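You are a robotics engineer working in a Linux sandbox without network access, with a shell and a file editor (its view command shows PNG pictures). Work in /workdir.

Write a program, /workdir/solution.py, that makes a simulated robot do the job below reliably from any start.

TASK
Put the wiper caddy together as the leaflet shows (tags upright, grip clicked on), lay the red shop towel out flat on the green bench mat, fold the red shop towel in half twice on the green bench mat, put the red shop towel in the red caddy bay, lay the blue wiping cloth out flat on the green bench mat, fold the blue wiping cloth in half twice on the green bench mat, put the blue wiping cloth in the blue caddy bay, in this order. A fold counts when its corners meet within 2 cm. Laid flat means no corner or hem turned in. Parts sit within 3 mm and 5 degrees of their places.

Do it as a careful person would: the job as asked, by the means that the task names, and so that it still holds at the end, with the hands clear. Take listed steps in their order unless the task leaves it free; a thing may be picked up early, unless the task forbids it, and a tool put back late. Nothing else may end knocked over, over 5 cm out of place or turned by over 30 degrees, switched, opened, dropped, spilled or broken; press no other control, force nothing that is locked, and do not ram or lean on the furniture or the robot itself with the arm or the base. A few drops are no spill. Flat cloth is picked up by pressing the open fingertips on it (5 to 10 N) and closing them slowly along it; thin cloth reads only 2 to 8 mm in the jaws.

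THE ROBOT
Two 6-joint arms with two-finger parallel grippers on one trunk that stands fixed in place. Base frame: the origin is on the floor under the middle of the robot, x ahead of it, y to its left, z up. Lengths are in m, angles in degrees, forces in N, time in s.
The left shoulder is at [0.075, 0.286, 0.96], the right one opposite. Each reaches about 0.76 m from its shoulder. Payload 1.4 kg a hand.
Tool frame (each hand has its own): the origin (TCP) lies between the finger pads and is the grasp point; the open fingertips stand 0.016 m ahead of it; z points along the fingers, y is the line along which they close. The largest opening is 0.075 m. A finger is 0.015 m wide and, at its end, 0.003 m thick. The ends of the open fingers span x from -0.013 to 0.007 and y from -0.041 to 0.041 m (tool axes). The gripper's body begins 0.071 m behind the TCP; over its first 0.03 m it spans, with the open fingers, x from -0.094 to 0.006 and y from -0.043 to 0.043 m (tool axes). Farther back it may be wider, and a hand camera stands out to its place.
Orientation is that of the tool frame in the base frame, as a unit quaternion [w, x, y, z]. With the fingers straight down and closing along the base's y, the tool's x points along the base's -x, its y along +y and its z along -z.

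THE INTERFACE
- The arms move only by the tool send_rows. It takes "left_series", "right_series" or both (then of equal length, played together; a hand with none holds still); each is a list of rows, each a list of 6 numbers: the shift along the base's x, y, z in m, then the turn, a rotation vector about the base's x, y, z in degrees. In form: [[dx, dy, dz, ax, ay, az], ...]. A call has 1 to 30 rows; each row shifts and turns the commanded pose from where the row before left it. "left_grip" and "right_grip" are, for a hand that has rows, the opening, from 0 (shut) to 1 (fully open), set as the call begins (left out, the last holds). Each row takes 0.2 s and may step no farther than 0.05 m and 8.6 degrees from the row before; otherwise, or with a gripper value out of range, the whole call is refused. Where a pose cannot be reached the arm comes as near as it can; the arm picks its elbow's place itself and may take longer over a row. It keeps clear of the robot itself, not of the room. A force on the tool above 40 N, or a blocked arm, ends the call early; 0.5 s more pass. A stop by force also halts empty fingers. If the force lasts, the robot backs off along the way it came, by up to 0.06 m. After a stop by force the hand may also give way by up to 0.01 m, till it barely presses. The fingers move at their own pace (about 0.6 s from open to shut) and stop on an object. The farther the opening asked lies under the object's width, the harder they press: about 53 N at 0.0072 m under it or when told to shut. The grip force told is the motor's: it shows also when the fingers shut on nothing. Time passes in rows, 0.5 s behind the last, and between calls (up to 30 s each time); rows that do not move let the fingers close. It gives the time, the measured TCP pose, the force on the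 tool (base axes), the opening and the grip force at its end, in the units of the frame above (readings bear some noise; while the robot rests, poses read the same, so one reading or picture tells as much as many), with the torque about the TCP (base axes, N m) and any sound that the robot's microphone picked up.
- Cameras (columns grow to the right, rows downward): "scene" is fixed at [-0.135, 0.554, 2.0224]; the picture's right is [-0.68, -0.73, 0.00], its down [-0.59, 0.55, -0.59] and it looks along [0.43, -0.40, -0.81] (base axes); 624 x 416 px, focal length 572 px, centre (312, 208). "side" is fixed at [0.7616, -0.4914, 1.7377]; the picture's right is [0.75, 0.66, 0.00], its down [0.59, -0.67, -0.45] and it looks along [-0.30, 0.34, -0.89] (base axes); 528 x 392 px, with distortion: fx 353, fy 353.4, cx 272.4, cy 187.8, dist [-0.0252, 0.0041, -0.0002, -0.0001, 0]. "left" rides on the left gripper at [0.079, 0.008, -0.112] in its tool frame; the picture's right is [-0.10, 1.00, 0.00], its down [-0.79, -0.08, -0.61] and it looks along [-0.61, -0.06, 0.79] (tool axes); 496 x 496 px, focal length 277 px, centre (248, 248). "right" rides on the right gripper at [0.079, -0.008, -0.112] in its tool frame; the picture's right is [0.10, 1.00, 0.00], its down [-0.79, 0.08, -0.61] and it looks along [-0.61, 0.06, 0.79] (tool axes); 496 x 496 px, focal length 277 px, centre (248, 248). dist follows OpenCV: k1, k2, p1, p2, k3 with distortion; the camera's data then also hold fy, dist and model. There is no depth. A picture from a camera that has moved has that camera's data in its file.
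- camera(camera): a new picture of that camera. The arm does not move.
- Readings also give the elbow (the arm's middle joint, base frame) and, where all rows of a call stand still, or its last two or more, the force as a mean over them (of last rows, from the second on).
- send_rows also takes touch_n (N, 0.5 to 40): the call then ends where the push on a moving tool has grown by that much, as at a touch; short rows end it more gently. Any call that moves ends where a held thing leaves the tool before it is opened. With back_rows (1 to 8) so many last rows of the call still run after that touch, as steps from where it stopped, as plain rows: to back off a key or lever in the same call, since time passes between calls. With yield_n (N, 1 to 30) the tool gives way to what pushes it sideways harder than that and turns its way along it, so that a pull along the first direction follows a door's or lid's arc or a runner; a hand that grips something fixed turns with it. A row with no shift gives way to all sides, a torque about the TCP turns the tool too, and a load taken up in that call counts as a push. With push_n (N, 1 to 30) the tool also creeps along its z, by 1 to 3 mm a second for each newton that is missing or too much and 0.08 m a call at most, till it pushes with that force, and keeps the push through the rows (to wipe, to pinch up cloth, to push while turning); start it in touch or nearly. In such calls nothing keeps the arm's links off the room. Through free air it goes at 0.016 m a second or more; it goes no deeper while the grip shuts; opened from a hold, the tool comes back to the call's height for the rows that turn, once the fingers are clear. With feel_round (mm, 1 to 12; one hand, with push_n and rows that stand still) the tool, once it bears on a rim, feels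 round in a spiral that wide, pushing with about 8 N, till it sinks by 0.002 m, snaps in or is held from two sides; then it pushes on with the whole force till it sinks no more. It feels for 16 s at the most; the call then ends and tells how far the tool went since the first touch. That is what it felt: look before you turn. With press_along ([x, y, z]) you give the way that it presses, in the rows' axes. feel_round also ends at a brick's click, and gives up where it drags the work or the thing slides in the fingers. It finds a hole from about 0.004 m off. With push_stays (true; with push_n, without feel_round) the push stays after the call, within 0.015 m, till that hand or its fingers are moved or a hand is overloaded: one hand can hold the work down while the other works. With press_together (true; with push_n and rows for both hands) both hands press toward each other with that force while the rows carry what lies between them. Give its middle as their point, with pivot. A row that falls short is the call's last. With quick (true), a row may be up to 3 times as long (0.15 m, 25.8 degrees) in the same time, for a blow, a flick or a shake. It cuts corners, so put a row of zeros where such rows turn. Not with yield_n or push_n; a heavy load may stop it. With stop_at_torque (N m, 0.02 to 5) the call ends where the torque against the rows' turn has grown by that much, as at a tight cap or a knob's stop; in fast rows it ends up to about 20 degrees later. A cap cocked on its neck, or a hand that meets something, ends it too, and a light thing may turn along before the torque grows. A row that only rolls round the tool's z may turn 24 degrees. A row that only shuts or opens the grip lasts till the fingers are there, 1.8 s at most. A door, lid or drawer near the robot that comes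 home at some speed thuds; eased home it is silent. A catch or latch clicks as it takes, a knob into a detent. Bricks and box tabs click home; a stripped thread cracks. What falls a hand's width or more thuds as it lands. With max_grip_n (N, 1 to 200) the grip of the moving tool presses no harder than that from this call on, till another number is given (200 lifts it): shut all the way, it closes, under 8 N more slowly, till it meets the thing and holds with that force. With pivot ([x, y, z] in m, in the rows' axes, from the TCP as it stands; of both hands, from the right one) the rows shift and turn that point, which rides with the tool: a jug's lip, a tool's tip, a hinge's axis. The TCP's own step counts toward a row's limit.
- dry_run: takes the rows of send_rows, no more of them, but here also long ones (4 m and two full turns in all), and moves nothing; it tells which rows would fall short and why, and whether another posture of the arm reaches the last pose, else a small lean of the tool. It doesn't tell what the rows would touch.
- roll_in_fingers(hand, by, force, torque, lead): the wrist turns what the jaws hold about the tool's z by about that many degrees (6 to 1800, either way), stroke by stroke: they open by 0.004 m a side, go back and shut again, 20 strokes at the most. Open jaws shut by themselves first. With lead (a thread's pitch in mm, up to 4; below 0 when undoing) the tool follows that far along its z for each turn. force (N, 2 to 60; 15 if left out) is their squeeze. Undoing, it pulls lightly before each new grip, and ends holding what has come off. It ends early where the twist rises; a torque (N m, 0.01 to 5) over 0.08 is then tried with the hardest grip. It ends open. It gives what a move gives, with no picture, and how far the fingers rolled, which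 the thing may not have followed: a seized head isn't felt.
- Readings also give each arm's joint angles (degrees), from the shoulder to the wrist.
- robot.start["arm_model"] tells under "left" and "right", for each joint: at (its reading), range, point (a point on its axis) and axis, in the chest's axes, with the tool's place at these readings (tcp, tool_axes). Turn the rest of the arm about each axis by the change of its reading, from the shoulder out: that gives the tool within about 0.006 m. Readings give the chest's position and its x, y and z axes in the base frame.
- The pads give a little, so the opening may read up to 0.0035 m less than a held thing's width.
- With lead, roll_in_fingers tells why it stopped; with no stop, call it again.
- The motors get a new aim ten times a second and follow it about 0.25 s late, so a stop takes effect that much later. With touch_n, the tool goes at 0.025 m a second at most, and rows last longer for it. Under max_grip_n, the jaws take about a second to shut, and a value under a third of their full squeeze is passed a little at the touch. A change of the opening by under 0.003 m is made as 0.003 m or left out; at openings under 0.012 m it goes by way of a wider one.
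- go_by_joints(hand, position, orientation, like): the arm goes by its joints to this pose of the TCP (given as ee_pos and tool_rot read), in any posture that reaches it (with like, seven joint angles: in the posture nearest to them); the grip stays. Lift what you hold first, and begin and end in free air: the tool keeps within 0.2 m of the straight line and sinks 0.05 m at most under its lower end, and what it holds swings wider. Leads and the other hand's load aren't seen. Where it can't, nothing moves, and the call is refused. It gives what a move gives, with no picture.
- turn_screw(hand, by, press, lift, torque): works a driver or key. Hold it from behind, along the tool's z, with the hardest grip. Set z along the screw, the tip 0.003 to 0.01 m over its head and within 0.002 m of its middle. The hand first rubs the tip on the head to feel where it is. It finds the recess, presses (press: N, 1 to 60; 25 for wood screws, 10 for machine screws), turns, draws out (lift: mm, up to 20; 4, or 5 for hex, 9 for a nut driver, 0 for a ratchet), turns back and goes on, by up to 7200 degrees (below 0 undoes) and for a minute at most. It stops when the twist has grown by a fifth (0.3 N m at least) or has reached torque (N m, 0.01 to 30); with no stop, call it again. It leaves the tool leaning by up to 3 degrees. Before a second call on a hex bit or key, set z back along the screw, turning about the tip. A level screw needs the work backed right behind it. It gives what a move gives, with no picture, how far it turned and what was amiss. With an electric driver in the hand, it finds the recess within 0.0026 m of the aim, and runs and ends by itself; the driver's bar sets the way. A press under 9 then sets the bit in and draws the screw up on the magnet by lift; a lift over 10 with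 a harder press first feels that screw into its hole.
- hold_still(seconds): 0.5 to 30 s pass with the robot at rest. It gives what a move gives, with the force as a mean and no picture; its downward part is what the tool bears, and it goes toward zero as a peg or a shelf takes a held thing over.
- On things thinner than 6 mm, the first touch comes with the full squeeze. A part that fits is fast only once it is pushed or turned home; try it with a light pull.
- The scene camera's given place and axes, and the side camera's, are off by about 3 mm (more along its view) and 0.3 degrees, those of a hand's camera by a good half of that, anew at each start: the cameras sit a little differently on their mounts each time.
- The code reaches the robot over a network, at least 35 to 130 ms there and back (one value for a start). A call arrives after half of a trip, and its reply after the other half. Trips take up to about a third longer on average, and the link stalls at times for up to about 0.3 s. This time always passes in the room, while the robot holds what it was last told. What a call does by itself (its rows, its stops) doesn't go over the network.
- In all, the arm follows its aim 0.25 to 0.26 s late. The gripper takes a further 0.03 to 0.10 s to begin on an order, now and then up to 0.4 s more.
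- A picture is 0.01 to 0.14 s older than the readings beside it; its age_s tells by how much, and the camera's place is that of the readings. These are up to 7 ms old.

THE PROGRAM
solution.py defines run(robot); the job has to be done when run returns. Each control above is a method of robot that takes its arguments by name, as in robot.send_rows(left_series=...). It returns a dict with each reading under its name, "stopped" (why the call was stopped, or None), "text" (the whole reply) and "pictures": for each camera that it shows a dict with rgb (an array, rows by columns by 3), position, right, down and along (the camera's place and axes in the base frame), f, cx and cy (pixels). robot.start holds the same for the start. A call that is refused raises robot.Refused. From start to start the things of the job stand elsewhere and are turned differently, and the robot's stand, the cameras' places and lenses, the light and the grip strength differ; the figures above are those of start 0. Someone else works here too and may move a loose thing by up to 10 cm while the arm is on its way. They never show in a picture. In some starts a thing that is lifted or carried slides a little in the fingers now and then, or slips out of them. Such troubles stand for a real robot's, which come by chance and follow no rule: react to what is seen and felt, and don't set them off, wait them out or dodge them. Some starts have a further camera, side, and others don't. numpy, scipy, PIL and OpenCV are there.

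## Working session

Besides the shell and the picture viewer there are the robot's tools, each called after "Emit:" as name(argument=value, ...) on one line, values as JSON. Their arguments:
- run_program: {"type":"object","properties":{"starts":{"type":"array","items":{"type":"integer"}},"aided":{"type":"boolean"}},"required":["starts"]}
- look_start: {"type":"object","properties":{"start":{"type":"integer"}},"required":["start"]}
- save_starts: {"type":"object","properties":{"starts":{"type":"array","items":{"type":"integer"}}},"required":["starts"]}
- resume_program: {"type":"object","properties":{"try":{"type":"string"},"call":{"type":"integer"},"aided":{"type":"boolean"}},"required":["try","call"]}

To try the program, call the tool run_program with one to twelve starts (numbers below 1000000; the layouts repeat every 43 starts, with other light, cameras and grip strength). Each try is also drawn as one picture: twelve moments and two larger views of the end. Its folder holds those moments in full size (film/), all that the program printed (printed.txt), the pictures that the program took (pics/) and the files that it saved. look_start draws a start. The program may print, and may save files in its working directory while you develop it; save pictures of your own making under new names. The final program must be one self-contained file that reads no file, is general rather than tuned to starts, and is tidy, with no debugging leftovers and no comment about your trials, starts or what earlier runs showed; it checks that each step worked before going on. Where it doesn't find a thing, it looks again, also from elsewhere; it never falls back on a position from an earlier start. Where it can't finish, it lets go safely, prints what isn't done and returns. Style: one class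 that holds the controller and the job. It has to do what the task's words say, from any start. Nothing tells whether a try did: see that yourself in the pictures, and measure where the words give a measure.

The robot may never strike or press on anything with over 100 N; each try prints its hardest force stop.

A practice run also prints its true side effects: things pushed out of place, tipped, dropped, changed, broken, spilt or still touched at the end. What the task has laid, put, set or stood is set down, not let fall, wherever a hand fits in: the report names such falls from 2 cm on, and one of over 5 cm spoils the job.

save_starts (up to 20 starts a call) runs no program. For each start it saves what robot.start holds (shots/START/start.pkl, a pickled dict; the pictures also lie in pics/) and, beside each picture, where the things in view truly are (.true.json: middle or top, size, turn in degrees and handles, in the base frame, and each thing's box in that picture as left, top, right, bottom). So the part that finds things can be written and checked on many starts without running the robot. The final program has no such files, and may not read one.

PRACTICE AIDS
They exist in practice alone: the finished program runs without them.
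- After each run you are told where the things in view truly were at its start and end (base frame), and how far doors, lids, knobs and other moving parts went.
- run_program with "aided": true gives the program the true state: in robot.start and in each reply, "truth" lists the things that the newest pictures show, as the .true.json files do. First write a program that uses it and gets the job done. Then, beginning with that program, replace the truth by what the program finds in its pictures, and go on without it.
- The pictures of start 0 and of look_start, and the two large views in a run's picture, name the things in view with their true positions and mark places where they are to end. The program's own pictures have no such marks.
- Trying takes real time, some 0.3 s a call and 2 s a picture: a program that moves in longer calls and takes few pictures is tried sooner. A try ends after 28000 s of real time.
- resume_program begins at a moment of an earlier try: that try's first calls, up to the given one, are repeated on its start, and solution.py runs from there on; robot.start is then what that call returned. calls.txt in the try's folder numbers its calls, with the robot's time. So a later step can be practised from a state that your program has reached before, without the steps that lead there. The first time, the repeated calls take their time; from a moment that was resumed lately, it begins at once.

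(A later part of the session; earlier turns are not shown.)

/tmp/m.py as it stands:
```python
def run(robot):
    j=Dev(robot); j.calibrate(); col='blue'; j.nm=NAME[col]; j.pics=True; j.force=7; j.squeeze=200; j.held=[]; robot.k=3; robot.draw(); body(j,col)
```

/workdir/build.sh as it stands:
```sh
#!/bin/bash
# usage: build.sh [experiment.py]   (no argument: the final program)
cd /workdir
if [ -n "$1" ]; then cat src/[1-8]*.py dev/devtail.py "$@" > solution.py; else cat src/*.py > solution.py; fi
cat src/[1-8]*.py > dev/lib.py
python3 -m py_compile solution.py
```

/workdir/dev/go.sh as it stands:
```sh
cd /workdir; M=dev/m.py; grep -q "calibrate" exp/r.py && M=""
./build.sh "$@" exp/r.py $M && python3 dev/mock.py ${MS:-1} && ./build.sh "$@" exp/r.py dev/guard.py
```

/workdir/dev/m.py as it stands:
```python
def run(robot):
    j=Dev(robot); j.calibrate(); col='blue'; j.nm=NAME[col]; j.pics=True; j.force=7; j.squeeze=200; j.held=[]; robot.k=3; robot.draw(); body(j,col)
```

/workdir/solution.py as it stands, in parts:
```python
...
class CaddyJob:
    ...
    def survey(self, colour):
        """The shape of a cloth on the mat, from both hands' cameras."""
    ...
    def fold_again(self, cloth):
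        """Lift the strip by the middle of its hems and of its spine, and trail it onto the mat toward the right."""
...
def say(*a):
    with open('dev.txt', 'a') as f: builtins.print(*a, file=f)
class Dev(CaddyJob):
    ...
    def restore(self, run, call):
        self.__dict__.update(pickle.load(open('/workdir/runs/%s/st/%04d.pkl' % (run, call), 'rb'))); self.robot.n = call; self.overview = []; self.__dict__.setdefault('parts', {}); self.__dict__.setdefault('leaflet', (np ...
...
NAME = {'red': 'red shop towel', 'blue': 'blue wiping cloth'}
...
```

```bash
cd /workdir; cat src/20_core.py
```

```text
class CaddyJob:
    """The controller for both arms, and the job that it does with them."""

    def __init__(self, robot):
        self.robot = robot
        self.reading = robot.start
        self.bench = (BENCH_HEIGHT * Z, np.eye(3))
        self.caddy = self.leaflet = None
        self.parts = {}
        self.empty_bays = list(BAY_X)
        self.overview = []
        self.random = np.random.default_rng(0)
        self.command = {hand: self.read_pose(hand) for hand in HANDS}
        self.joints = {hand: arm_joints(hand, self.command[hand])[0] for hand in HANDS}
        self.play = {hand: np.zeros(6) for hand in HANDS}
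        self.error = {hand: np.zeros(len(ERROR_SPREAD)) for hand in HANDS}
        self.doubt = {hand: np.diag(ERROR_SPREAD ** 2) for hand in HANDS}
        self.mount_shift = {hand: np.zeros(3) for hand in HANDS}
        self.mount = {hand: compose(inverse(self.read_pose(hand)), self.given_camera(robot.start['pictures'][hand]))
                      for hand in HANDS}
        self.gains = dict.fromkeys(robot.start['pictures'])
        self.fixed = {name: None for name in robot.start['pictures'] if name not in HANDS}

    # ------------------------------------------------------------ where the hands are

    def read_pose(self, hand):
        """The tool's pose in the base frame as the motors tell it."""
        w, x, y, z = self.reading[hand + '_tool_rot']
        return np.array(self.reading[hand + '_ee_pos'], float), Rotation.from_quat([x, y, z, w]).as_matrix()

    def to_bench(self, hand, pose):
        """Where the tool truly is when the motors read this pose."""
        error = error_terms(hand, pose, self.play[hand]) @ self.error[hand]
        return compose(inverse(self.bench), nudged(pose, error))

    def to_motors(self, hand, pose, rounds=2):
        """What the motors read when the tool truly has this pose."""
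        read = true = compose(self.bench, pose)
        for _ in range(rounds):
            read = nudged(true, -error_terms(hand, read, self.play[hand]) @ self.error[hand])
        return read

    def pose(self, hand):
        return self.to_bench(hand, self.read_pose(hand))

    def aim(self, hand):
        return self.to_bench(hand, self.command[hand])

    def trail(self, hand):
        """How far the tool lags behind its command."""
        return self.aim(hand)[0] - self.pose(hand)[0]

    def opening(self, hand):
        return self.reading[hand + '_opening']

    def shoulder(self, hand):
        return carried(inverse(self.bench), ARM_FOOT * [1, SIDE[hand], 1])

    def bearing(self, hand, point):
        return heading(point - self.shoulder(hand))

    def room(self, hand, pose):
        """The least room, in degrees, that a joint has left at this pose."""
        return np.degrees(arm_joints(hand, self.to_motors(hand, pose, 1))[1])

    def within_reach(self, hand, pose, room=2.0, ahead=0.0):
        """The pose, leaning toward or away from the shoulder as little as the arm needs,
        about the point that lies so far ahead of the TCP."""
        read = self.to_motors(hand, pose, 1)
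        axis = np.radians(toward(self.bearing(hand, pose[0] - pose[1] @ WRIST_TO_TCP) - 90))
        best = -np.inf, 0
        for lean in sorted(range(-40, 91, 2), key=abs):
            leaning = nudged(read, np.r_[0, 0, 0, lean * self.bench[1] @ axis], carried(read, ahead * Z))
            left = np.degrees(arm_joints(hand, leaning)[1])
            if left >= min(room, best[0] + 0.5):
                best = left, lean
            if left >= room:
                break
        return nudged(pose, np.r_[0, 0, 0, best[1] * axis], carried(pose, ahead * Z))

    def balls(self, hand, pose):
        centres, radii = arm_balls(hand, compose(self.bench, pose))
        return carried(inverse(self.bench), centres), radii

    def trunk_gap(self, hand, pose):
        centres, radii = arm_balls(hand, compose(self.bench, pose))
        return (np.maximum(centres[:, 0] - TRUNK_FRONT, centres[:, 2] - TRUNK_TOP) - radii)[:len(HAND_BALLS) + 2].min()

    def pushing(self, hand, pose, force):
        """The command under which the soft joints hold this pose while the fingertips exert the force."""
        axes, points, tool = arm_axes(hand, arm_joints(hand, self.to_motors(hand, pose))[0])
        give = np.cross(axes, carried(tool, FINGERTIP * Z) - points) @ (self.bench[1] @ force) / JOINT_STIFFNESS
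        return self.to_bench(hand, nudged(tool, give @ np.c_[np.cross(axes, tool[0] - points), axes]))

    def arm_gap(self, poses):
        """The least distance between the two arms; a hand that is not named stays where it is."""
        return ball_gap(*[self.balls(hand, poses.get(hand) or self.pose(hand)) for hand in HANDS])

    def clear_of_each_other(self, poses):
        """The poses, leaning apart about their fingertips as little as the arms need."""
        for lean in range(0, 50, 2):
            leaning = {hand: nudged(pose, np.r_[0, 0, 0, np.radians(lean) * toward(-90 - 75 * SIDE[hand])],
                                    carried(pose, FINGERTIP * Z)) for hand, pose in poses.items()}
            if self.arm_gap(leaning) > 0.012:
                return leaning
        return poses

    def reach_down(self, hand, point, yaw=None, room=4.0):
        """The most upright pose at a point; the yaw follows the arm unless it is given."""
        point = np.asarray(point, float)
        yaw = self.bearing(hand, point) if yaw is None else yaw
        return self.within_reach(hand, (point, hand_rotation(yaw)), room)

    def tips(self, hand):
        return carried(self.pose(hand), FINGERTIP * Z)

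    def tips_pose(self, hand, point, rotation):
        """A pose with the fingertips at a point, as near the rotation as the arm can reach."""
        return self.within_reach(hand, (point - FINGERTIP * rotation[:, 2], rotation), 4.0, FINGERTIP)

    # ------------------------------------------------------------ moving

    def send(self, paths, openings=None, **options):
        """Run the hands through poses given as the motors read them; tells whether they got through."""
        count = len(next(iter(paths.values())))
        for part in np.array_split(np.arange(count), -(-count // 30)):
            poses = {hand: [self.command[hand]] + [path[i] for i in part] for hand, path in paths.items()}
            arguments = dict(options)
            for hand, path in poses.items():
                arguments[hand + '_series'] = [np.r_[b[0] - a[0], np.degrees(to_rotvec(b[1] @ a[1].T))].tolist()
                                               for a, b in zip(path, path[1:])]
            for hand, width in (openings or {}).items():
                arguments[hand + '_grip'] = float(np.clip(width / FULL_OPENING, 0, 1))
            self.note(self.robot.send_rows(**arguments))
            short = re.search(r'\brows? (\d+)', self.reading['text'])
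            for hand, path in poses.items():
                if 'lies on the row' in self.reading['text']:
                    line = [nudged(a, share * np.r_[b[0] - a[0], to_rotvec(b[1] @ a[1].T)])
                            for a, b in zip(path, path[1:]) for share in np.linspace(0, 1, 21)]
                    self.command[hand] = min(line, key=lambda pose: length(pose[0] - self.reading[hand + '_ee_pos']))
                elif self.reading['stopped']:
                    self.command[hand] = self.read_pose(hand)
                else:
                    self.command[hand] = path[min(int(short.group(1)), len(part))] if short else path[-1]
                    lack = re.search(hand + r' hand out of reach.*?short by ([\d.]+) m and ([\d.]+) deg', self.reading['text'])
                    if lack:
                        way = twist_between(self.command[hand], self.read_pose(hand)).reshape(2, 3)
                        share = np.minimum(1, np.array(lack.groups(), float) * [1, np.pi / 180] / (length(way) + 1e-9))
                        self.command[hand] = nudged(self.command[hand], (way * share[:, None]).ravel())
            if self.reading['stopped'] or short:
                return False
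        return True

    def note(self, reading):
        """Take in a reading, and follow on which side of its backlash each joint lies."""
        self.reading = reading
        for hand in HANDS:
            q = arm_joints(hand, self.read_pose(hand))[0]
            self.play[hand] = np.clip(self.play[hand] + (q - self.joints[hand]) / 0.004, -1, 1)
            self.joints[hand] = q

    def wrist_state(self, hand, pose):
        """Swing and yaw of a pose, the yaw counted so that the wrist never has to pass its stop."""
        swing, yaw = swing_and_yaw(pose[1])
        middle = self.bearing(hand, pose[0] - pose[1] @ WRIST_TO_TCP)
        return np.r_[np.degrees(swing), middle + wrap(yaw - middle)]

    def move(self, goals, speed=0.2, spin=38.0, openings=None, rest=0, **options):
        """Move each hand in straight lines to its pose, or through its list of poses."""
        routes = {hand: [self.aim(hand)] + (goal if isinstance(goal, list) else [goal]) for hand, goal in goals.items()}
        paths = {hand: [] for hand in routes}
        for leg in range(len(next(iter(routes.values()))) - 1):
            ends = {hand: [np.r_[pose[0], self.wrist_state(hand, pose)] for pose in route[leg:leg + 2]]
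                    for hand, route in routes.items()}
            seconds = max(max(length(b[:3] - a[:3]) / speed, length(b[3:] - a[3:]) / spin) for a, b in ends.values())
            rows = int(seconds / 0.2 + 0.98) or 1
            for row in range(rows):
                poses = {}
                for hand, (a, b) in ends.items():
                    state = a + (b - a) * (row + 1) / rows
                    rotation = from_rotvec(np.radians(state[3:6])) @ hand_rotation(state[6])
                    out = (state[:3] - self.shoulder(hand)) * [1, 1, 0]
                    position = state[:3] + max(0, NEAREST_REACH - length(out)) * unit(out)
                    poses[hand] = self.within_reach(hand, (position, rotation), 1.0)
                for hand, pose in self.clear_of_each_other(poses).items():
                    paths[hand].append(self.inside_stops(hand, self.to_motors(hand, pose)))
        paths = self.subdivided(paths, 3 if options.get('quick') else 1)
        return self.send({hand: path + path[-1:] * rest for hand, path in paths.items()}, openings, **options)

    @staticmethod
    def inside_stops(hand, pose):
        q, room = arm_joints(hand, pose)
        return pose if room >= 0 else arm_axes(hand, np.clip(q, *JOINT_RANGE.T))[2]

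    def move_on(self, goals, **options):
        """A short move that allows for how far each tool now trails its command."""
        trail = {hand: twist_between(self.pose(hand), self.aim(hand)) for hand in goals}
        return self.move({hand: [nudged(pose, trail[hand]) for pose in (goal if isinstance(goal, list) else [goal])]
                          for hand, goal in goals.items()}, **options)

    def subdivided(self, paths, allowance):
        """The paths with further rows put in wherever a step is too long for one."""
        last = {hand: self.command[hand] for hand in paths}
        finer = {hand: [] for hand in paths}
        for poses in zip(*paths.values()):
            steps = {hand: np.r_[pose[0] - last[hand][0], to_rotvec(pose[1] @ last[hand][1].T)]
                     for hand, pose in zip(paths, poses)}
            rows = 1 + int(max(max(length(s[:3]) / 0.049, length(s[3:]) / 0.148) for s in steps.values()) / allowance)
            for hand, step in steps.items():
                finer[hand] += [nudged(last[hand], step * (row + 1) / rows) for row in range(rows)]
                last[hand] = finer[hand][-1]
        return finer

    def follow(self, steps, **options):
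        """Move through steps, each of which gives a pose for every hand that takes part."""
        return self.move({hand: [step[hand] for step in steps] for hand in steps[0]}, **options)

    def shift(self, hands, shift, **options):
        return self.move({hand: shifted(self.aim(hand), shift) for hand in hands}, **options)

    def set_fingers(self, openings, rows=1, **options):
        return self.send({hand: [self.command[hand]] * rows for hand in openings}, openings, **options)

    def park_pose(self, hand):
        return self.reach_down(hand, at_height(self.shoulder(hand) + 0.24 * toward(35 * SIDE[hand]), 0.25))

    def park(self, *hands):
        self.move({hand: self.park_pose(hand) for hand in hands})

    # ------------------------------------------------------------ seeing

    @staticmethod
    def given_camera(picture):
        axes = np.array([picture['right'], picture['down'], picture['along']], float).T
        return np.array(picture['position'], float), Rotation.from_matrix(axes).as_matrix()

    def make_view(self, name, picture):
        """A picture with its colour masks and the best known place of its camera."""
        lens = picture.get('dist')
        if self.gains[name] is None:
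            self.gains[name] = white_balance(picture['rgb'])
        image = picture['rgb'].astype(np.float32) * (1 if self.gains[name] is None else self.gains[name])
        view = {'name': name, 'image': image, **colour_masks(image),
                'focus': np.array([picture['f'], picture.get('fy', picture['f'])], float),
                'centre': np.array([picture['cx'], picture['cy']], float) - 0.5,
                'lens': np.zeros(2) if lens is None else np.array(lens[:2], float)}
        if name in HANDS:
            view['tool'] = self.to_bench(name, compose(self.given_camera(picture), inverse(self.mount[name])))
            view['camera'] = compose(view['tool'], shifted(self.mount[name], self.mount_shift[name]))
        else:
            view['camera'] = self.fixed[name] or compose(inverse(self.bench), self.given_camera(picture))
        balls = [ball for hand in HANDS if hand != name for ball in zip(*self.balls(hand, self.pose(hand)))]
        view['clear'] = 1 - hidden_pixels(view, self.opening(name) if name in HANDS else 0, balls)
        return view

    def picture(self, name):
        return self.make_view(name, self.robot.camera(camera=name)['pictures'][name])

    def look(self, hand):
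        """A picture from a hand, placed by the mat and the caddy in it; the arm's error is learnt from that.
        If it shows the mat far from where that is expected, the arm is given time to settle."""
        terms = np.kron(np.eye(2), self.bench[1].T) @ error_terms(hand, self.read_pose(hand), self.play[hand])
        for patience in (2, 3, 4, 0):
            view = self.picture(hand)
            fits = []
            for doubt in (self.doubt[hand], self.doubt[hand] + np.diag(ERROR_SPREAD ** 2)):
                if not fits or fits[0]['strays'] > 0.2 * fits[0]['support']:
                    covariance = terms @ doubt @ terms.T + np.diag(POSE_NOISE ** 2)
                    fits.append({'doubt': doubt, 'covariance': covariance, **self.register(view, view['tool'][0], covariance)})
            fit = fits[-1] if fits[-1]['support'] > 1.15 * fits[0]['support'] + 25 else fits[0]
            if fit is fits[0] or not patience:
                break
            say('ASTRAY', [(f['support'], f['strays']) for f in fits], np.degrees(fit['twist'][3:]).round(1))
            self.note(self.robot.hold_still(seconds=patience))
        if fit is fits[0] and length(self.read_pose(hand)[0] - self.command[hand][0]) > 0.016:
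            self.command[hand] = self.read_pose(hand)
        spread = fit['doubt'] @ terms.T
        gain = np.linalg.solve(np.eye(6) + fit['information'] @ fit['covariance'], fit['information'])
        self.error[hand] = self.error[hand] + spread @ np.linalg.solve(fit['covariance'], fit['twist'])
        self.doubt[hand] = fit['doubt'] - spread @ ((gain + gain.T) / 2) @ spread.T
        self.caddy = fit['caddy']
        return {**view, 'tool': nudged(view['tool'], fit['twist']), 'camera': fit['camera'], 'caddy moved': fit['caddy moved'], 'support': fit['support']}

    def open_edges(self, view, colour):
        """The outline points of a colour that the caddy's walls and parts do not cause."""
        pixels = outline_points(view, view[colour])
        if self.caddy is None or not len(pixels):
            return pixels
        parts = covered(view, [box_corners(place, PART_SIZE[name]) for name, place in self.parts.items()])
        pixels = pixels[sample(parts, pixels) == 0]
        at_rim = carried(inverse(self.caddy), on_plane(view, pixels, CADDY_TOP))[:, :2]
        outside = (abs(at_rim) - CADDY_HALF).max(1)
        return pixels[outside > 0.015] if colour == 'green' else pixels[outside < -0.012]

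    def register(self, view, about, covariance):
        """Fit the camera's place, and the caddy's, to the edges of the mat and the bays' coloured floors.
        The fit also tells how many of the mat's edge points support it, and how many stray."""
        edges = {colour: self.open_edges(view, colour) for colour in ['green'] + self.empty_bays}

        def places(x):
            return nudged(view['camera'], x[:6], about), self.caddy and nudged(self.caddy, np.array([x[6], x[7], 0, 0, 0, x[8]]))

        def misfit(x):
            camera, caddy = places(x)
            off = [rectangle_misfit(view, edges['green'], camera, (MAT_TOP * Z, np.eye(3)), MAT_HALF)]
            return np.concatenate(off + [rectangle_misfit(view, edges[colour], camera, bay_floor(caddy, colour), PATCH_HALF) + 0.2
                                         for colour in self.empty_bays if caddy])

        joint = np.diag(np.r_[np.zeros(6), 0.002, 0.002, 0.01] ** 2)
        joint[:6, :6] = covariance
        widest = max(4.0, 1.5 * view['focus'][0] * np.sqrt(np.diag(covariance)[3:].max()))
        scales = np.r_[np.geomspace(widest, 0.7, int(4 * np.log(widest / 0.7))), 0.7]
        x, information, off = robust_fit(misfit, joint, scales)
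        if (abs(off) < 1).sum() < 40:
            x, information = 0 * x, 0 * information
        on_mat, on_floors = np.split(abs(off) < 1.5, [len(edges['green'])])
        loose = information[6:, 6:] + np.linalg.inv(joint[6:, 6:])
        return {'twist': x[:6], 'camera': places(x)[0], 'caddy': places(x)[1], 'support': on_mat.sum(), 'strays': (~on_mat).sum(),
                'information': information[:6, :6] - information[:6, 6:] @ np.linalg.solve(loose, information[6:, :6]),
                'caddy moved': (~on_floors).sum() > on_floors.sum() + 25}

    @staticmethod
    def match_rectangles(views, rectangles, low, high, yaws):
        """The level pose that best lays coloured rectangles (colour, x of the middle, half size)
        over what the views show, and the share of them that is seen."""
        step = 0.006
        grid = level_grid(low, high, step, PATCH_TOP)
        seen = {colour: np.max([sample(view[colour], project(view, grid)) for view in views], 0).astype(np.float32)
                for colour, _, _ in rectangles}
        around = level_grid([-0.27, -0.27], [0.271, 0.271], step, 0.0)
        best = None
        for yaw in yaws:
            score = 0
            for colour, middle, half in rectangles:
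                off = (abs((around @ turn(Z, yaw))[..., :2] - [middle, 0]) - half).max(-1)
                kernel = (off < 0) - 0.5 * ((off >= 0) & (off < 0.025))
                score = score + cv2.filter2D(seen[colour], -1, kernel / (off < 0).sum(), borderType=cv2.BORDER_CONSTANT)
            if best is None or score.max() > best[0]:
                best = score.max(), at_height(grid.reshape(-1, 3)[score.argmax()], 0.0), turn(Z, yaw)
        return best[1:], best[0] / len(rectangles)

    def find_mat(self):
        """Set the bench frame on the green mat."""
        views = [self.picture(name) for name in self.fixed]
        for attempt in range(4):
            mat, share = self.match_rectangles(views, [('green', 0.0, MAT_HALF)], (0.0, -0.9), (1.0, 0.9), range(-42, 43, 3))
            if share > 0.75:
                break
            hand = HANDS[attempt % 2]
            self.move({hand: self.reach_down(hand, [0.35, 0.1 * SIDE[hand] * (attempt // 2 * 2 + 1), 0.36])})
            views.append(self.picture(hand))
            self.park(hand)
        else:
            raise RuntimeError('the green mat is not to be seen')
        edges = [outline_points(view, view['green'], 2) for view in views]

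        def place(x):
            return nudged(mat, np.array([x[0], x[1], 0, 0, 0, x[2]]))

        def misfit(x):
            return np.concatenate([rectangle_misfit(view, pixels, view['camera'], shifted(place(x), MAT_TOP * Z), MAT_HALF)
                                   for view, pixels in zip(views, edges)])

        self.bench = compose(self.bench, place(robust_fit(misfit, np.diag([0.02, 0.02, 0.05]) ** 2, [8, 6, 4, 4])[0]))

    def find_caddy(self):
        """Find the caddy by the coloured floors of its bays; gives a view of it."""
        bays = [(colour, x, PATCH_HALF) for colour, x in BAY_X.items()]
        for target in ((0.02, -0.25, 0), (0.1, -0.36, 0), (0.0, -0.14, 0)):
            self.fly({'right': self.view_pose('right', target, 0.46, 0, 14)})
            self.caddy = None
            caddy, share = self.match_rectangles([self.look('right')], bays, (-0.35, -0.7), (0.45, 0.7), range(-180, 180, 4))
            if share > 0.6:
                self.caddy = caddy
                return self.look('right')
        raise RuntimeError('the caddy is not to be seen')

    def view_pose(self, hand, target, distance, yaw=None, slant=8.0):
        """A pose from which the hand's camera sees the target clear of the fingers, slant degrees off plumb."""
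        target = np.asarray(target, float)
        yaw = self.bearing(hand, target) if yaw is None else yaw
        sight = turn(Y, -14) @ Z
        for lean in sorted(range(-45, 70, 3), key=abs):
            rotation = turn(toward(self.bearing(hand, target) - 90), lean) @ hand_rotation(yaw, slant - 14)
            pose = target - rotation @ (distance * sight + self.mount[hand][0]), rotation
            joints, room = arm_joints(hand, self.to_motors(hand, pose, 1))
            if room > 0.05 and joints[2] > STEADY_ELBOW and length((pose[0] - self.shoulder(hand))[:2]) > NEAREST_REACH + 0.02:
                return pose
        return self.reach_down(hand, target + (distance - 0.1) * Z)

    def calibrate(self):
        """Find the mat and the caddy, and learn each arm's and each camera's error from pictures of them."""
        self.park(*HANDS)
        self.find_mat()
        views = []
        for hand in HANDS:
            ahead = self.bearing(hand, np.zeros(3))
            for target, distance, yaw, slant in (((0, 0, 0), 0.46, 0, 14), ((0.02, 0, 0), 0.36, 55, 14),
                                                 ((-0.03, 0, 0), 0.34, -55, 14), ((0, 0.12 * SIDE[hand], 0), 0.36, 0, 35)):
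                self.move({hand: self.view_pose(hand, target, distance, ahead + yaw, slant)})
                views.append(self.look(hand))
            if hand == 'left':
                self.park(hand)
        views = [views[0], views[4], self.find_caddy()]
        self.park('right')
        for name in self.fixed:
            view = self.picture(name)
            fit = self.register(view, view['camera'][0], np.diag([0.012] * 3 + [0.008] * 3) ** 2)
            self.fixed[name] = view['camera'] = fit['camera']
            views.append(view)
        self.leaflet = search_leaflet(views)
```

```bash
cd /workdir; cat > exp/r.py <<'E'
def body(j,col):
    cloth=j.survey(col); say('ACT fold2'); j.fold_again(cloth); j.survey(col)
def run(robot):
    j=Dev(robot); j.restore('046_start94',116); j.pics=True; j.nm=NAME['red']; j.back=0.01
    body(j,'red')
E
bash dev/go.sh; tail -12 solution.py
```

```text
ok sim 84 real 10
def body(j,col):
    cloth=j.survey(col); say('ACT fold2'); j.fold_again(cloth); j.survey(col)
def run(robot):
    j=Dev(robot); j.restore('046_start94',116); j.pics=True; j.nm=NAME['red']; j.back=0.01
    body(j,'red')

_run = run
def run(robot):
    try: _run(robot)
    except Exception:
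        say('CRASH', traceback.format_exc())
        if 'mock' in os.getcwd(): raise
```

```bash
cd /workdir; cat src/10_head.py
```

```text
"""Assemble the wiper caddy, then spread, fold and stow the two cloths.

Places are in metres in the bench frame: its origin is on the bench top under
the middle of the green mat, x runs away from the robot, y to its left, z up.
A pose is a pair (position, rotation matrix).
"""
import itertools
import re
from functools import partial

import cv2
import numpy as np
from scipy.ndimage import gaussian_filter1d, maximum_filter1d
from scipy.optimize import least_squares, minimize
from scipy.spatial.transform import Rotation

HANDS = ('left', 'right')
SIDE = {'left': 1, 'right': -1}
OTHER = {'left': 'right', 'right': 'left'}
X, Y, Z = np.eye(3)

# The robot.
FINGERS_DOWN = np.diag([-1.0, 1.0, -1.0])
ARM_FOOT = np.array([0.06, 0.3, 0.96])
SHOULDER_OFFSET, UPPER_ARM, WRIST_LINK = 0.02, 0.264, 0.074
FOREARM = np.array([0.245, 0.0, 0.06])
WRIST_TO_TCP = np.array([0.044, 0.0, 0.1663])
TOOL_IN_WRIST = np.array([[0.0, 0.0, 1.0], [0.0, 1.0, 0.0], [-1.0, 0.0, 0.0]])
JOINT_RANGE = np.radians([[-148, 173], [-88, 118], [30, 175], [-88, 88], [2, 178], [-118, 118]])
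JOINT_STIFFNESS = np.array([80.0, 80.0, 80.0, 10.0, 10.0, 10.0])
TRUNK_FRONT, TRUNK_TOP, NEAREST_REACH = 0.16, 0.9, 0.17
STEADY_ELBOW = np.radians(47)
FULL_OPENING = 0.075
FINGERTIP = 0.016
# Balls (x, y, z in the tool frame, radius) that cover the fingers, the gripper and its camera.
HAND_BALLS = np.array([[-0.003, 0, 0.0, 0.018], [-0.02, 0, -0.03, 0.03], [-0.02, 0.025, -0.065, 0.03],
                       [-0.02, -0.025, -0.065, 0.03], [-0.072, 0.025, -0.065, 0.03], [-0.072, -0.025, -0.065, 0.03],
                       [-0.048, 0, -0.11, 0.036], [-0.048, 0, -0.16, 0.036], [0.03, 0, -0.118, 0.014],
                       [0.077, 0, -0.118, 0.018]])
FINGER_OUTLINE = np.array([[0.004, 0, 0.018], [0.004, 0.003, 0.018], [0.003, 0.029, -0.056], [0.003, 0.029, -0.07],
                           [0.003, 0, -0.07], [-0.05, 0, -0.028], [-0.095, 0, -0.045]])
BODY_OUTLINE = np.array([[0.003, 0, -0.052], [0.003, 0.05, -0.052], [0.0, 0.05, -0.11], [0.0, 0, -0.11]])
# Spread of the terms that make up an arm's pose error, as error_terms() orders them.
ERROR_SPREAD = np.r_[[0.03] * 6, [0.01] * 3, [0.012] * 2, [0.0025] * 3, 0.0023, [0.0005] * 5,
                     [0.012] * 3, [0.003] * 12, [0.0005] * 3]
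POSE_NOISE = np.r_[[0.0007] * 3, [0.0015] * 3]

# The bench, the mat, the caddy and the leaflet.
BENCH_HEIGHT = 0.74
MAT_HALF, MAT_TOP, MAT_COLOUR = 0.165, 0.002, np.array([0.65, 1.0, 0.8])
PATCH_HALF, PATCH_TOP = np.array([0.06, 0.065]), 0.005
BAY_X = {'red': -0.0972, 'blue': 0.0972}
CADDY_HALF, CADDY_TOP = np.array([0.193, 0.1]), 0.05
CADDY_WALLS = [((0, 0.0985, 0), (0.386, 0.003, 0.05)), ((0, -0.0985, 0), (0.386, 0.003, 0.05)),
               ((0.1915, 0, 0), (0.003, 0.2, 0.05)), ((-0.1915, 0, 0), (0.003, 0.2, 0.05))]
LEAFLET_SIZE, LEAFLET_LEAN = (0.02, 0.42, 0.306), 30

# The caddy's parts: their sizes, how high their feet are in their stands, and how much of them a stand hides.
PART_SIZE = {'divider': (0.192, 0.005, 0.084), 'grip': (0.09, 0.024, 0.026),
             'red tag': (0.06, 0.004, 0.07), 'blue tag': (0.06, 0.004, 0.07)}
PART_FOOT = {'divider': 0.006, 'grip': 0.0, 'red tag': 0.006, 'blue tag': 0.006}
STAND_DEPTH = 0.02
# Where their feet belong in the caddy's frame (place and yaw), and how high above that they begin to go in.
PART_SEAT = {'divider': ((0, 0, 0.004), 90), 'grip': ((0, 0, 0.074), 90),
             'red tag': ((-0.0997, 0.1028, 0.004), 0), 'blue tag': ((0.0997, 0.1028, 0.004), 0)}
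PART_MOUTH = {'divider': 0.046, 'grip': 0.014, 'red tag': 0.032, 'blue tag': 0.032}
# How far they may be rolled over when they have fallen, the likeliest first.
PART_ROLLS = {'divider': (90, 70, 50, 25), 'grip': (78, 180), 'red tag': (90, 65, 45, 20), 'blue tag': (90, 65, 45, 20)}
PART_MATCH = 0.36
CARRY_HEIGHT = 0.19
# What the right hand looks at to find them, and its yaw for each.
OVERVIEW = (((0.0, -0.12, 0), 20), ((0.2, -0.08, 0), 20), ((0.25, -0.35, 0), -5), ((0.15, -0.48, 0), -45), ((-0.04, -0.5, 0), -75))

# The cloths, and the part of the bench that is mapped to find them.
CLOTH_SIDE, CLOTH_TOP = 0.27, 0.004
FOLDED_SIZE = CLOTH_SIDE / np.array([(1, 1), (2, 1), (2, 2)])
PINCH_WIDTH, PINCH_FORCE = 0.036, 7.0
OVERHANG, HEM_HOLD, HEM_STEP, SCOOP_ASIDE, FOUR_LAYERS = 0.01, 0.0075, 0.0105, 0.015, 0.0037
SPREAD_STEPS, FOLD_MISSES = 50, 9
MAP_LOW, MAP_HIGH, MAP_STEP = np.array([-0.3, -0.46]), np.array([0.38, 0.6]), 0.0015


# ---------------------------------------------------------------- geometry

def unit(vector):
    vector = np.asarray(vector, float)
    return vector / (np.linalg.norm(vector, axis=-1, keepdims=True) + 1e-12)


def length(vector):
    return np.linalg.norm(vector, axis=-1)


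def cross(a, b):
    return a[..., 0] * b[..., 1] - a[..., 1] * b[..., 0]


def turn(axis, degrees):
    return from_rotvec(np.radians(degrees) * unit(axis))


def from_rotvec(vector):
    return cv2.Rodrigues(np.asarray(vector, float))[0]


def to_rotvec(rotation):
    return Rotation.from_matrix(rotation).as_rotvec()


def heading(vector):
    return np.degrees(np.arctan2(vector[1], vector[0]))


def toward(degrees):
    return np.array([np.cos(np.radians(degrees)), np.sin(np.radians(degrees)), 0.0])


def wrap(degrees, period=360):
    return (degrees + period / 2) % period - period / 2


def at_height(point, z):
    return np.array([point[0], point[1], z])


def shifted(pose, shift):
    return pose[0] + shift, pose[1]


def compose(outer, inner):
    return outer[0] + outer[1] @ inner[0], outer[1] @ inner[1]


def inverse(pose):
    return -pose[1].T @ pose[0], pose[1].T


def carried(pose, points):
    """Points given in the frame of the pose, in the outer frame."""
    return np.asarray(points, float) @ pose[1].T + pose[0]


def nudged(pose, twist, about=None):
    """The pose shifted by twist[:3] and turned by twist[3:] about a point (its origin if left out)."""
    about = pose[0] if about is None else about
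    rotation = from_rotvec(twist[3:6])
    return about + twist[:3] + rotation @ (pose[0] - about), rotation @ pose[1]


def twist_between(start, end):
    return np.r_[end[0] - start[0], to_rotvec(end[1] @ start[1].T)]


def hand_rotation(yaw, lean=0.0, lean_heading=None):
    """Fingers down and turned by yaw, then with their tips swung out toward lean_heading."""
    lean_heading = yaw if lean_heading is None else lean_heading
    return turn(toward(lean_heading - 90), lean) @ turn(Z, yaw) @ FINGERS_DOWN


def tipped(tilt):
    """The rotation that tips the upright toward a level vector by as many degrees as that is long."""
    return from_rotvec(np.radians(np.cross(Z, tilt)))


def swing_and_yaw(rotation):
    """Split a hand's rotation into the swing from straight down (a rotation vector) and the yaw."""
    swing = unit(np.cross(-Z, rotation[:, 2])) * np.arccos(np.clip(-rotation[2, 2], -1, 1))
    return swing, heading(-(from_rotvec(-swing) @ rotation)[:, 0])


def bay_floor(caddy, colour):
    """The pose of the middle of a bay's coloured floor."""
    return compose(caddy, (np.array([BAY_X[colour], 0, PATCH_TOP]), np.eye(3)))


def jacobian(function, x):
    value = function(x)
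    return value, np.stack([(function(x + 1e-6 * e) - value) / 1e-6 for e in np.eye(len(x))], 1)


# ---------------------------------------------------------------- the arms, in the robot's base frame

def arm_joints(hand, pose):
    """The joint angles for a tool pose, and the least room to a limit (below 0: out of reach)."""
    side = SIDE[hand]
    wrist = pose[0] - pose[1] @ WRIST_TO_TCP - ARM_FOOT * [1, side, 1]
    azimuth = np.arctan2(wrist[1], wrist[0])
    c, s = np.cos(azimuth), np.sin(azimuth)
    m = np.array([[c, s, 0], [-s, c, 0], [0, 0, 1]]) @ pose[1] @ TOOL_IN_WRIST.T
    pitch, sway, roll = np.arctan2(-m[2, 0], m[0, 0]), np.arcsin(np.clip(m[1, 0], -1, 1)), np.arctan2(-m[1, 2], m[1, 1])
    out = np.hypot(wrist[0], wrist[1]) - SHOULDER_OFFSET - WRIST_LINK * np.cos(pitch)
    up = wrist[2] + WRIST_LINK * np.sin(pitch)
    forearm = length(FOREARM)
    stretch = (out ** 2 + up ** 2 - UPPER_ARM ** 2 - forearm ** 2) / (2 * UPPER_ARM * forearm)
    bend = np.arccos(np.clip(stretch, -1, 1))
    shoulder = np.arctan2(out, up) - np.arctan2(forearm * np.sin(bend), UPPER_ARM + forearm * np.cos(bend))
    elbow = bend + np.arctan2(FOREARM[2], FOREARM[0])
    q = np.array([-side * azimuth, shoulder, elbow, pitch - shoulder - elbow + np.pi / 2,
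                  np.pi / 2 + side * sway, -side * roll])
    return q, min((q - JOINT_RANGE[:, 0]).min(), (JOINT_RANGE[:, 1] - q).min(), 1.5 * (1 - stretch))


def arm_axes(hand, q):
    """The direction of each joint's axis, a point on it, and the tool's pose."""
    side = SIDE[hand]
    base = from_rotvec(-side * q[0] * Z)
    upper = base @ from_rotvec(q[1] * Y)
    fore = upper @ from_rotvec((q[2] - np.pi / 2) * Y)
    link = fore @ from_rotvec(q[3] * Y)
    wrist = link @ from_rotvec(side * (q[4] - np.pi / 2) * Z)
    points = np.cumsum([ARM_FOOT * [1, side, 1], SHOULDER_OFFSET * base[:, 0], UPPER_ARM * upper[:, 2],
                        fore @ FOREARM, WRIST_LINK * link[:, 0], 0.035 * wrist[:, 0]], axis=0)
    axes = np.array([-side * Z, base[:, 1], base[:, 1], base[:, 1], side * link[:, 2], -side * wrist[:, 0]])
    tool = wrist @ from_rotvec(-side * q[5] * X) @ TOOL_IN_WRIST
    return axes, points, (points[4] + tool @ WRIST_TO_TCP, tool)


def arm_balls(hand, pose):
    """The centres and radii of balls that cover the hand and then the arm."""
    axes, points, _ = arm_axes(hand, arm_joints(hand, pose)[0])
    raised = points[2] + 0.05 * unit(np.cross(points[3] - points[2], axes[2]))
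    centres = np.vstack([carried(pose, HAND_BALLS[:, :3]), points[4] + 0.066 * SIDE[hand] * axes[4],
                         np.linspace(points[3], raised, 6), np.linspace(points[2], points[1], 5)])
    return centres, np.r_[HAND_BALLS[:, 3], 0.046, 0.052, [0.056] * 5, 0.066, [0.056] * 4]


def ball_gap(a, b):
    return (length(a[0][:, None] - b[0][None]) - a[1][:, None] - b[1][None]).min()


def jaw_points(pose, opening):
    """Points all over both fingers and the gripper's body."""
    body = np.array(list(itertools.product((-0.094, 0.006), (0, 0.043), (-0.071, -0.101))))
    ends = np.vstack([list(itertools.combinations(corners, 2)) for corners in (FINGER_OUTLINE + opening / 2 * Y, body)])
    half = np.linspace(ends[:, 0], ends[:, 1], 9).reshape(-1, 3)
    return carried(pose, np.r_[half, half * [1, -1, 1]])


def box_corners(foot, size):
    return carried(foot, np.array(list(itertools.product((-0.5, 0.5), (-0.5, 0.5), (0, 1)))) * size)


def box_gap(points, foot, size):
    """How far points lie outside a box, given by the pose under its middle and its size."""
    off = abs(carried(inverse(foot), points) - size[2] / 2 * Z) - np.array(size) / 2
    return length(np.maximum(off, 0)) + np.minimum(off.max(-1), 0)


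def error_terms(hand, pose, play):
    """How the true tool moves off its reading (6 x n) with each source of error: joint zeros,
    the arm's mounting, the hand's mounting, backlash, sag under weight and eccentric encoders."""
    q = arm_joints(hand, pose)[0]
    axes, points, _ = arm_axes(hand, q)
    joints = np.c_[np.cross(axes, pose[0] - points), axes]
    masses = np.array([1.3, 1.0, 0.45, 0.4, 0.7])
    centres = np.r_[(points[1:4] + points[2:5]) / 2, [points[5], points[5] + 0.05 * pose[1][:, 2]]]
    loads = [2 * masses[i - 1:] @ np.cross(centres[i - 1:] - points[i], -Z) @ axes[i] for i in (1, 2, 3)]
    nothing = np.zeros((3, 3))
    return np.vstack([joints, np.eye(3, 6), np.c_[np.cross([X, Y], pose[0] - points[0]), [X, Y]],
                      np.c_[nothing, pose[1].T], joints * play[:, None], joints[1:4] * np.c_[loads],
                      joints * np.sin(q)[:, None], joints * np.cos(q)[:, None], np.c_[pose[1].T, nothing]]).T


# ---------------------------------------------------------------- pictures

def project(view, points, camera=None):
    """The pixels at which a picture shows the points."""
    position, rotation = camera or view['camera']
    local = (np.asarray(points, float) - position) @ rotation
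    flat = local[..., :2] / np.maximum(local[..., 2:], 1e-3)
    square = np.minimum((flat ** 2).sum(-1, keepdims=True), 2)
    return flat * (1 + square * (view['lens'][0] + square * view['lens'][1])) * view['focus'] + view['centre']


def rays(view, pixels, camera=None):
    bent = (np.asarray(pixels, float) - view['centre']) / view['focus']
    flat = bent
    for _ in range(3 if view['lens'].any() else 0):
        square = (flat ** 2).sum(-1, keepdims=True)
        flat = bent / (1 + square * (view['lens'][0] + square * view['lens'][1]))
    return unit(np.concatenate([flat, np.ones(flat.shape[:-1] + (1,))], -1) @ (camera or view['camera'])[1].T)


def on_plane(view, pixels, z, camera=None):
    """The points at height z that a picture shows at the pixels."""
    position = (camera or view['camera'])[0]
    direction = rays(view, pixels, camera)
    return position + direction * ((z - position[2]) / np.minimum(direction[..., 2], -1e-3))[..., None]


def sample(image, pixels, outside=0):
    """The image's values between pixels."""
    pixels = np.asarray(pixels, np.float32)
    count = pixels.size // 2
    grid = np.resize(pixels, (count // 1024 + 1, 1024, 2))
    values = cv2.remap(image, grid, None, cv2.INTER_LINEAR, borderMode=cv2.BORDER_CONSTANT, borderValue=[outside] * 3)
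    return values.reshape((-1,) + image.shape[2:])[:count].reshape(pixels.shape[:-1] + image.shape[2:])


def disc(radius):
    return cv2.getStructuringElement(cv2.MORPH_ELLIPSE, (2 * radius + 1, 2 * radius + 1))


def colour_masks(rgb):
    r, g, b = np.moveaxis(cv2.GaussianBlur(rgb.astype(np.float32), (0, 0), 0.8) + 4, 2, 0)
    masks = {'green': (g > 1.18 * r) & (g > 1.07 * b),
             'red': (r > 1.3 * g) & (r > 1.3 * b) & (r - g > 2.2 * (g - b)),
             'blue': (b > 1.42 * r) & (b > 1.17 * g)}
    return {name: mask.astype(np.uint8) for name, mask in masks.items()}


def white_balance(rgb):
    """The gains that give the mat its own colour; None if the picture shows too little of it."""
    mat = rgb[cv2.erode(colour_masks(rgb)['green'] * (rgb[..., 1] > 45), disc(4)) > 0]
    return (MAT_COLOUR / np.median(mat / mat[:, 1:2], 0)).astype(np.float32) if len(mat) > 2000 else None


def outline_points(view, mask, spacing=3):
    """Points on a mask's outline, exact to a part of a pixel, where a light grey lies beyond it."""
    mask = cv2.morphologyEx(mask, cv2.MORPH_OPEN, disc(1))
    lines = [c[::spacing, 0] for c in cv2.findContours(mask, cv2.RETR_LIST, cv2.CHAIN_APPROX_NONE)[0] if len(c) > 30]
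    points = np.vstack(lines + [np.zeros((0, 2))])
    points = points[((points > 5) & (points < np.array(mask.shape[::-1]) - 6)).all(1)]
    if not len(points):
        return points
    soft = cv2.GaussianBlur(mask.astype(np.float32), (0, 0), 2)
    normals = -unit(sample(np.dstack([cv2.Sobel(soft, -1, 1, 0), cv2.Sobel(soft, -1, 0, 1)]), points))
    sideways = normals[:, None, ::-1] * [1, -1]
    for _ in range(3):
        across = points[:, None] + np.linspace(-3.5, 3.5, 15)[:, None] * normals[:, None]
        profile = sum(sample(view['image'], across + k * sideways) for k in (-1, 0, 1)) / 3
        beyond = profile[:, -2:].mean(1)
        contrast = profile[:, :2].mean(1) - beyond
        inside = ((profile - beyond[:, None]) * contrast[:, None]).sum(2) / (length(contrast)[:, None] ** 2 + 1e-6)
        offset = inside[:, 2:-2].sum(1) / 2 - 2.75
        points = points + np.clip(offset, -2, 2)[:, None] * normals
    grey = (beyond.min(1) > 70) & (beyond.max(1) < 1.3 * beyond.min(1))
    return points[grey & (abs(offset) < 0.6) & (length(contrast) > 30)]


def rectangle_misfit(view, pixels, camera, place, half):
    """How far (in pixels) outline points lie off the edge of a level rectangle."""
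    points = on_plane(view, pixels, place[0][2], camera)
    off = (abs(carried(inverse(place), points)[:, :2]) - half).max(1)
    return off / length(points - camera[0]) * view['focus'][0]


def robust_fit(misfit, covariance, scales):
    """Gauss-Newton fit from a prior that shuts out ever more of the strays; gives the
    solution, the information that the picture holds about it, and the misfit left."""
    prior = np.linalg.inv(covariance)
    x = np.zeros(len(prior))
    for scale in scales:
        off, slope = jacobian(misfit, x)
        weighted = slope.T / (1 + (off / scale) ** 2) ** 2 / scale ** 2
        information = weighted @ slope
        x = x - np.linalg.solve(information + prior, weighted @ off + prior @ x)
    return x, information, misfit(x)


def covered(view, bodies):
    """The part of a picture that convex bodies, each given by its corners, cover, with a margin."""
    mask = np.zeros(view['image'].shape[:2], np.uint8)
    for corners in bodies:
        if (unit(corners - view['camera'][0]) @ view['camera'][1][:, 2]).mean() > 0.3:
            cv2.fillConvexPoly(mask, cv2.convexHull(np.clip(project(view, corners), -3000, 3000).astype(np.int32)), 1)
    return cv2.dilate(mask, disc(4))


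def hidden_pixels(view, opening, balls):
    """The part of a picture that the camera's own gripper (if it has one) and the arms' balls may hide."""
    bodies = [carried(view['tool'], outline * [1, side, 1]) for side in ((1, -1) if 'tool' in view else ())
              for outline in (FINGER_OUTLINE + [0, opening / 2, 0], BODY_OUTLINE)]
    for centre, radius in balls:
        sight = centre - view['camera'][0]
        across = unit(np.cross(sight, view['camera'][1][:, 0]))
        bodies.append(np.array([centre + radius * turn(sight, angle) @ across for angle in range(0, 360, 30)]))
    return covered(view, bodies)


def level_grid(low, high, step, z):
    xs, ys = np.arange(low[0], high[0], step), np.arange(low[1], high[1], step)
    return np.stack(np.broadcast_arrays(xs[:, None], ys[None, :], z), -1)


def cloth_shape(colour, views):
    """A cloth as seen from above: its mask on the bench's map, outline, area, middle and corners,
    and the points of the outline beyond which no view has seen; None if there is no cloth."""
    grid = level_grid(MAP_LOW, MAP_HIGH, MAP_STEP, CLOTH_TOP)
    share, known = np.ones(grid.shape[:2], np.float32), np.zeros(grid.shape[:2], bool)
    for view in views:
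        pixels = project(view, grid)
        clear = sample(view['clear'].astype(np.float32), pixels) > 0.99
        share = np.where(clear, np.minimum(share, sample(view[colour].astype(np.float32), pixels)), share)
        known |= clear
    mask = cv2.morphologyEx((known & (share > 0.5)).astype(np.uint8), cv2.MORPH_OPEN, disc(1))
    lines = cv2.findContours(cv2.morphologyEx(mask, cv2.MORPH_CLOSE, disc(2)), cv2.RETR_EXTERNAL, cv2.CHAIN_APPROX_NONE)[0]
    line = max(lines, key=cv2.contourArea, default=None)
    if line is None or cv2.contourArea(line) * MAP_STEP ** 2 < 0.005:
        return None
    mask = cv2.drawContours(np.zeros_like(mask), [line], -1, 1, -1)
    cells = line[:, 0, ::-1]
    outline = even_loop(MAP_LOW + MAP_STEP * cells)
    return {'colour': colour, 'mask': mask, 'outline': outline, 'area': mask.sum() * MAP_STEP ** 2,
            'depth': cv2.distanceTransform(mask, cv2.DIST_L2, 5) * MAP_STEP,
            'middle': grid[mask > 0].mean(0)[:2], 'corners': outline_corners(outline),
            'unseen': (MAP_LOW + MAP_STEP * cells)[cv2.erode(known.astype(np.uint8), disc(2))[tuple(cells.T)] == 0]}


def on_map(image, points):
    return sample(image, ((np.asarray(points)[..., :2] - MAP_LOW) / MAP_STEP)[..., ::-1])


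def pinch_spot(cloth, target, yaw, width):
    """The point nearest the target at which both fingertips, that far apart, come down on the cloth."""
    points = level_grid(target - 0.06, target + 0.06, 0.002, 0.0).reshape(-1, 3)
    depth = np.min([on_map(cloth['depth'], points + way * (width / 2 + 0.002) * toward(yaw + 90) + end * toward(yaw))
                    for way in (1, -1) for end in (-0.007, 0.005)], 0)
    return points[np.argmin(length(points[:, :2] - target) + 10 * np.maximum(0.008 - depth, 0)), :2]


def even_loop(points):
    """A closed line, smoothed, running anticlockwise in steps of one millimetre."""
    points = gaussian_filter1d(points, 1.2, axis=0, mode='wrap')
    if cross(points, np.roll(points, -1, 0)).sum() < 0:
        points = points[::-1]
    points = np.r_[points, points[:1]]
    run = np.r_[0, np.cumsum(length(np.diff(points, axis=0)))]
    return np.stack([np.interp(np.arange(0, run[-1], 0.001), run, axis) for axis in points.T], 1)


def fit_line(points):
    """A point on the best line through the points, and its direction from the first toward the last."""
    middle = points.mean(0)
    direction = np.linalg.svd(points - middle, full_matrices=False)[2][0]
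    return middle, direction * np.sign(direction @ (points[-1] - points[0]))


def outline_corners(outline):
    """The jutting corners of an outline, with the direction of both sides and how far each runs straight."""
    back, ahead = outline - np.roll(outline, 14, 0), np.roll(outline, -14, 0) - outline
    bend = np.degrees(np.arctan2(cross(back, ahead), (back * ahead).sum(1)))
    corners = []
    for index in np.flatnonzero((bend > 28) & (bend == maximum_filter1d(bend, 31, mode='wrap'))):
        sides, runs = [], []
        for way in (-1, 1):
            points = outline[(index + way * np.arange(4, 400)) % len(outline)]
            sides.append(fit_line(points[:28])[1])
            runs.append(next((n for n in range(16, 390, 4)
                              if abs(cross(unit(points[n] - points[0]), points[:n] - points[0])).max() > 0.002 + 2e-5 * n),
                             390) * 0.001)
        corners.append({'index': index, 'point': outline[index], 'sides': sides, 'runs': runs,
                        'inward': unit(sides[0] + sides[1]),
                        'angle': np.degrees(np.arccos(np.clip(sides[0] @ sides[1], -1, 1)))})
    return corners


def corner_merit(corner):
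    """How much a corner of the outline looks like a corner of the cloth itself, from 0 to 1."""
    square = np.exp(-((corner['angle'] - 90) / 20) ** 2)
    pointed = np.clip((100 - corner['angle']) / 30, 0, 1)
    return square * np.prod(np.minimum(1, np.array(corner['runs']) / 0.06)) + 0.35 * pointed * (1 - square)


def likely_hems(cloth):
    """Pairs of the outline's corners with their merit, those first that most look like the ends of one hem."""
    hems = []
    for a, b in itertools.permutations(cloth['corners'], 2):
        span = b['point'] - a['point']
        between = np.roll(cloth['outline'], -a['index'], 0)[:(b['index'] - a['index']) % len(cloth['outline'])]
        bulge = cross(between - a['point'], unit(span)).max()
        share = length(span) / CLOTH_SIDE
        straight = np.exp(-bulge / 0.025) * share ** 2
        if share > 0.4:
            merit = (0.25 + corner_merit(a)) * (0.25 + corner_merit(b)) * (0.15 + straight if share < 1.05 else 0.05)
            hems.append((merit, a, b))
    return sorted(hems, key=lambda hem: -hem[0])


def cloth_corners(cloth):
    """The corners of the four-sided figure that best fits a cloth's outline: far left, near left, near right, far right."""
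    outline = cloth['outline']
    yaw = wrap(cv2.minAreaRect(outline.astype(np.float32))[2], 90)
    tips = [(outline @ toward(yaw + 45 + 90 * k)[:2]).argmax() for k in range(4)]
    lines = []
    for first, last in zip(np.roll(tips, 1), tips):
        side = np.roll(outline, -first, 0)[:max((last - first) % len(outline), 12)]
        lines.append(fit_line(side[len(side) // 12:-(len(side) // 12)]))
    return np.array([a + along * cross(b - a, across) / max(cross(along, across), 0.1)
                     for (a, along), (b, across) in zip(lines, lines[1:] + lines[:1])])


def rectangle_faults(cloth, depth, width):
    """How a cloth's outline differs from a rectangle that lies square to the robot: by how much each side
    is too long (left, near, right, far), how much of each corner is missing, and its deepest dent or bulge."""
    corners, outline = cloth_corners(cloth), cloth['outline']
    sides = np.roll(corners, -1, 0) - corners
    off = cross(outline[:, None] - corners, unit(sides)).max(1)
    return length(sides) - [depth, width] * 2, length(outline[:, None] - corners).min(0), abs(off).max()


def hem_faults(cloth):
    """For a cloth that lies nearly open: its four tips in the order of cloth_corners(), how much of each
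    is turned in, and how much too short and how dented the hem is that follows each."""
    outline = cloth['outline']
    yaw = wrap(cv2.minAreaRect(outline.astype(np.float32))[2], 90)
    ends, blunt = [], []
    for k in range(4):
        diagonal = toward(yaw + 45 + 90 * k)[:2]
        out = outline @ diagonal
        ends.append(out.argmax())
        blunt.append(np.ptp(cross(outline[out > out.max() - 0.01], diagonal)) / 2 - 0.012)
    tips = outline[ends]
    hems = np.roll(tips, -1, 0) - tips
    dents = [abs(cross(np.roll(outline, -first, 0)[:(last - first) % len(outline) + 1] - outline[first], unit(hem))).max()
             for first, last, hem in zip(ends, np.roll(ends, -1), hems)]
    return tips, np.array(blunt), CLOTH_SIDE - length(hems), np.array(dents)


def lies_flat(cloth):
    """Whether a cloth lies on the mat, square to the robot, with no corner or hem turned in."""
    tips, blunt, short, dent = hem_faults(cloth)
    return (blunt.max() < 0.007 and abs(short).max() < 0.01 and dent.max() < 0.009 and abs(tips).max() < MAT_HALF + 0.006
            and abs(wrap(heading(tips[0] - tips[1]), 90)) < 12)


def lies_folded(cloth, folds, slack):
    """Whether a cloth lies square on the mat with the outline that it has after so many clean folds."""
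    sides, missing, dent = rectangle_faults(cloth, *FOLDED_SIZE[folds])
    return (sides.min() > -0.008 - slack and sides.max() < 0.011 + slack and missing.max() < 0.007 + 0.003 * folds + slack
            and dent < 0.006 + 0.002 * folds + slack and abs(cloth['outline']).max() < MAT_HALF + 0.003 + slack)


def hem_edges(view, colour, point, inward):
    """How far inward of a point a folded cloth begins, and how far the dark edge of its upper layer lies."""
    reach = np.arange(-0.03, 0.045, 0.0005)
    lines = point + reach[:, None] * inward + np.linspace(-0.011, 0.011, 15)[:, None, None] * np.cross(Z, inward)
    cloth, light = (sample(image.astype(np.float32), project(view, lines)).reshape(3, 5, -1).mean(1)
                    for image in (view[colour], np.log(view['image'].max(2) + 10)))
    lower = reach[(cloth > 0.5).argmax(1)]
    dark = cv2.morphologyEx(light, cv2.MORPH_BLACKHAT, np.ones((1, 9))) * (reach > lower[:, None] + 0.003)
    upper = np.where(dark.max(1) > 0.08, reach[dark.argmax(1)], lower)
    say('PINCH edges', (lower * 1000).round(1), (upper * 1000).round(1), dark.max(1).round(2))
    return np.median(lower), np.median(upper)
```

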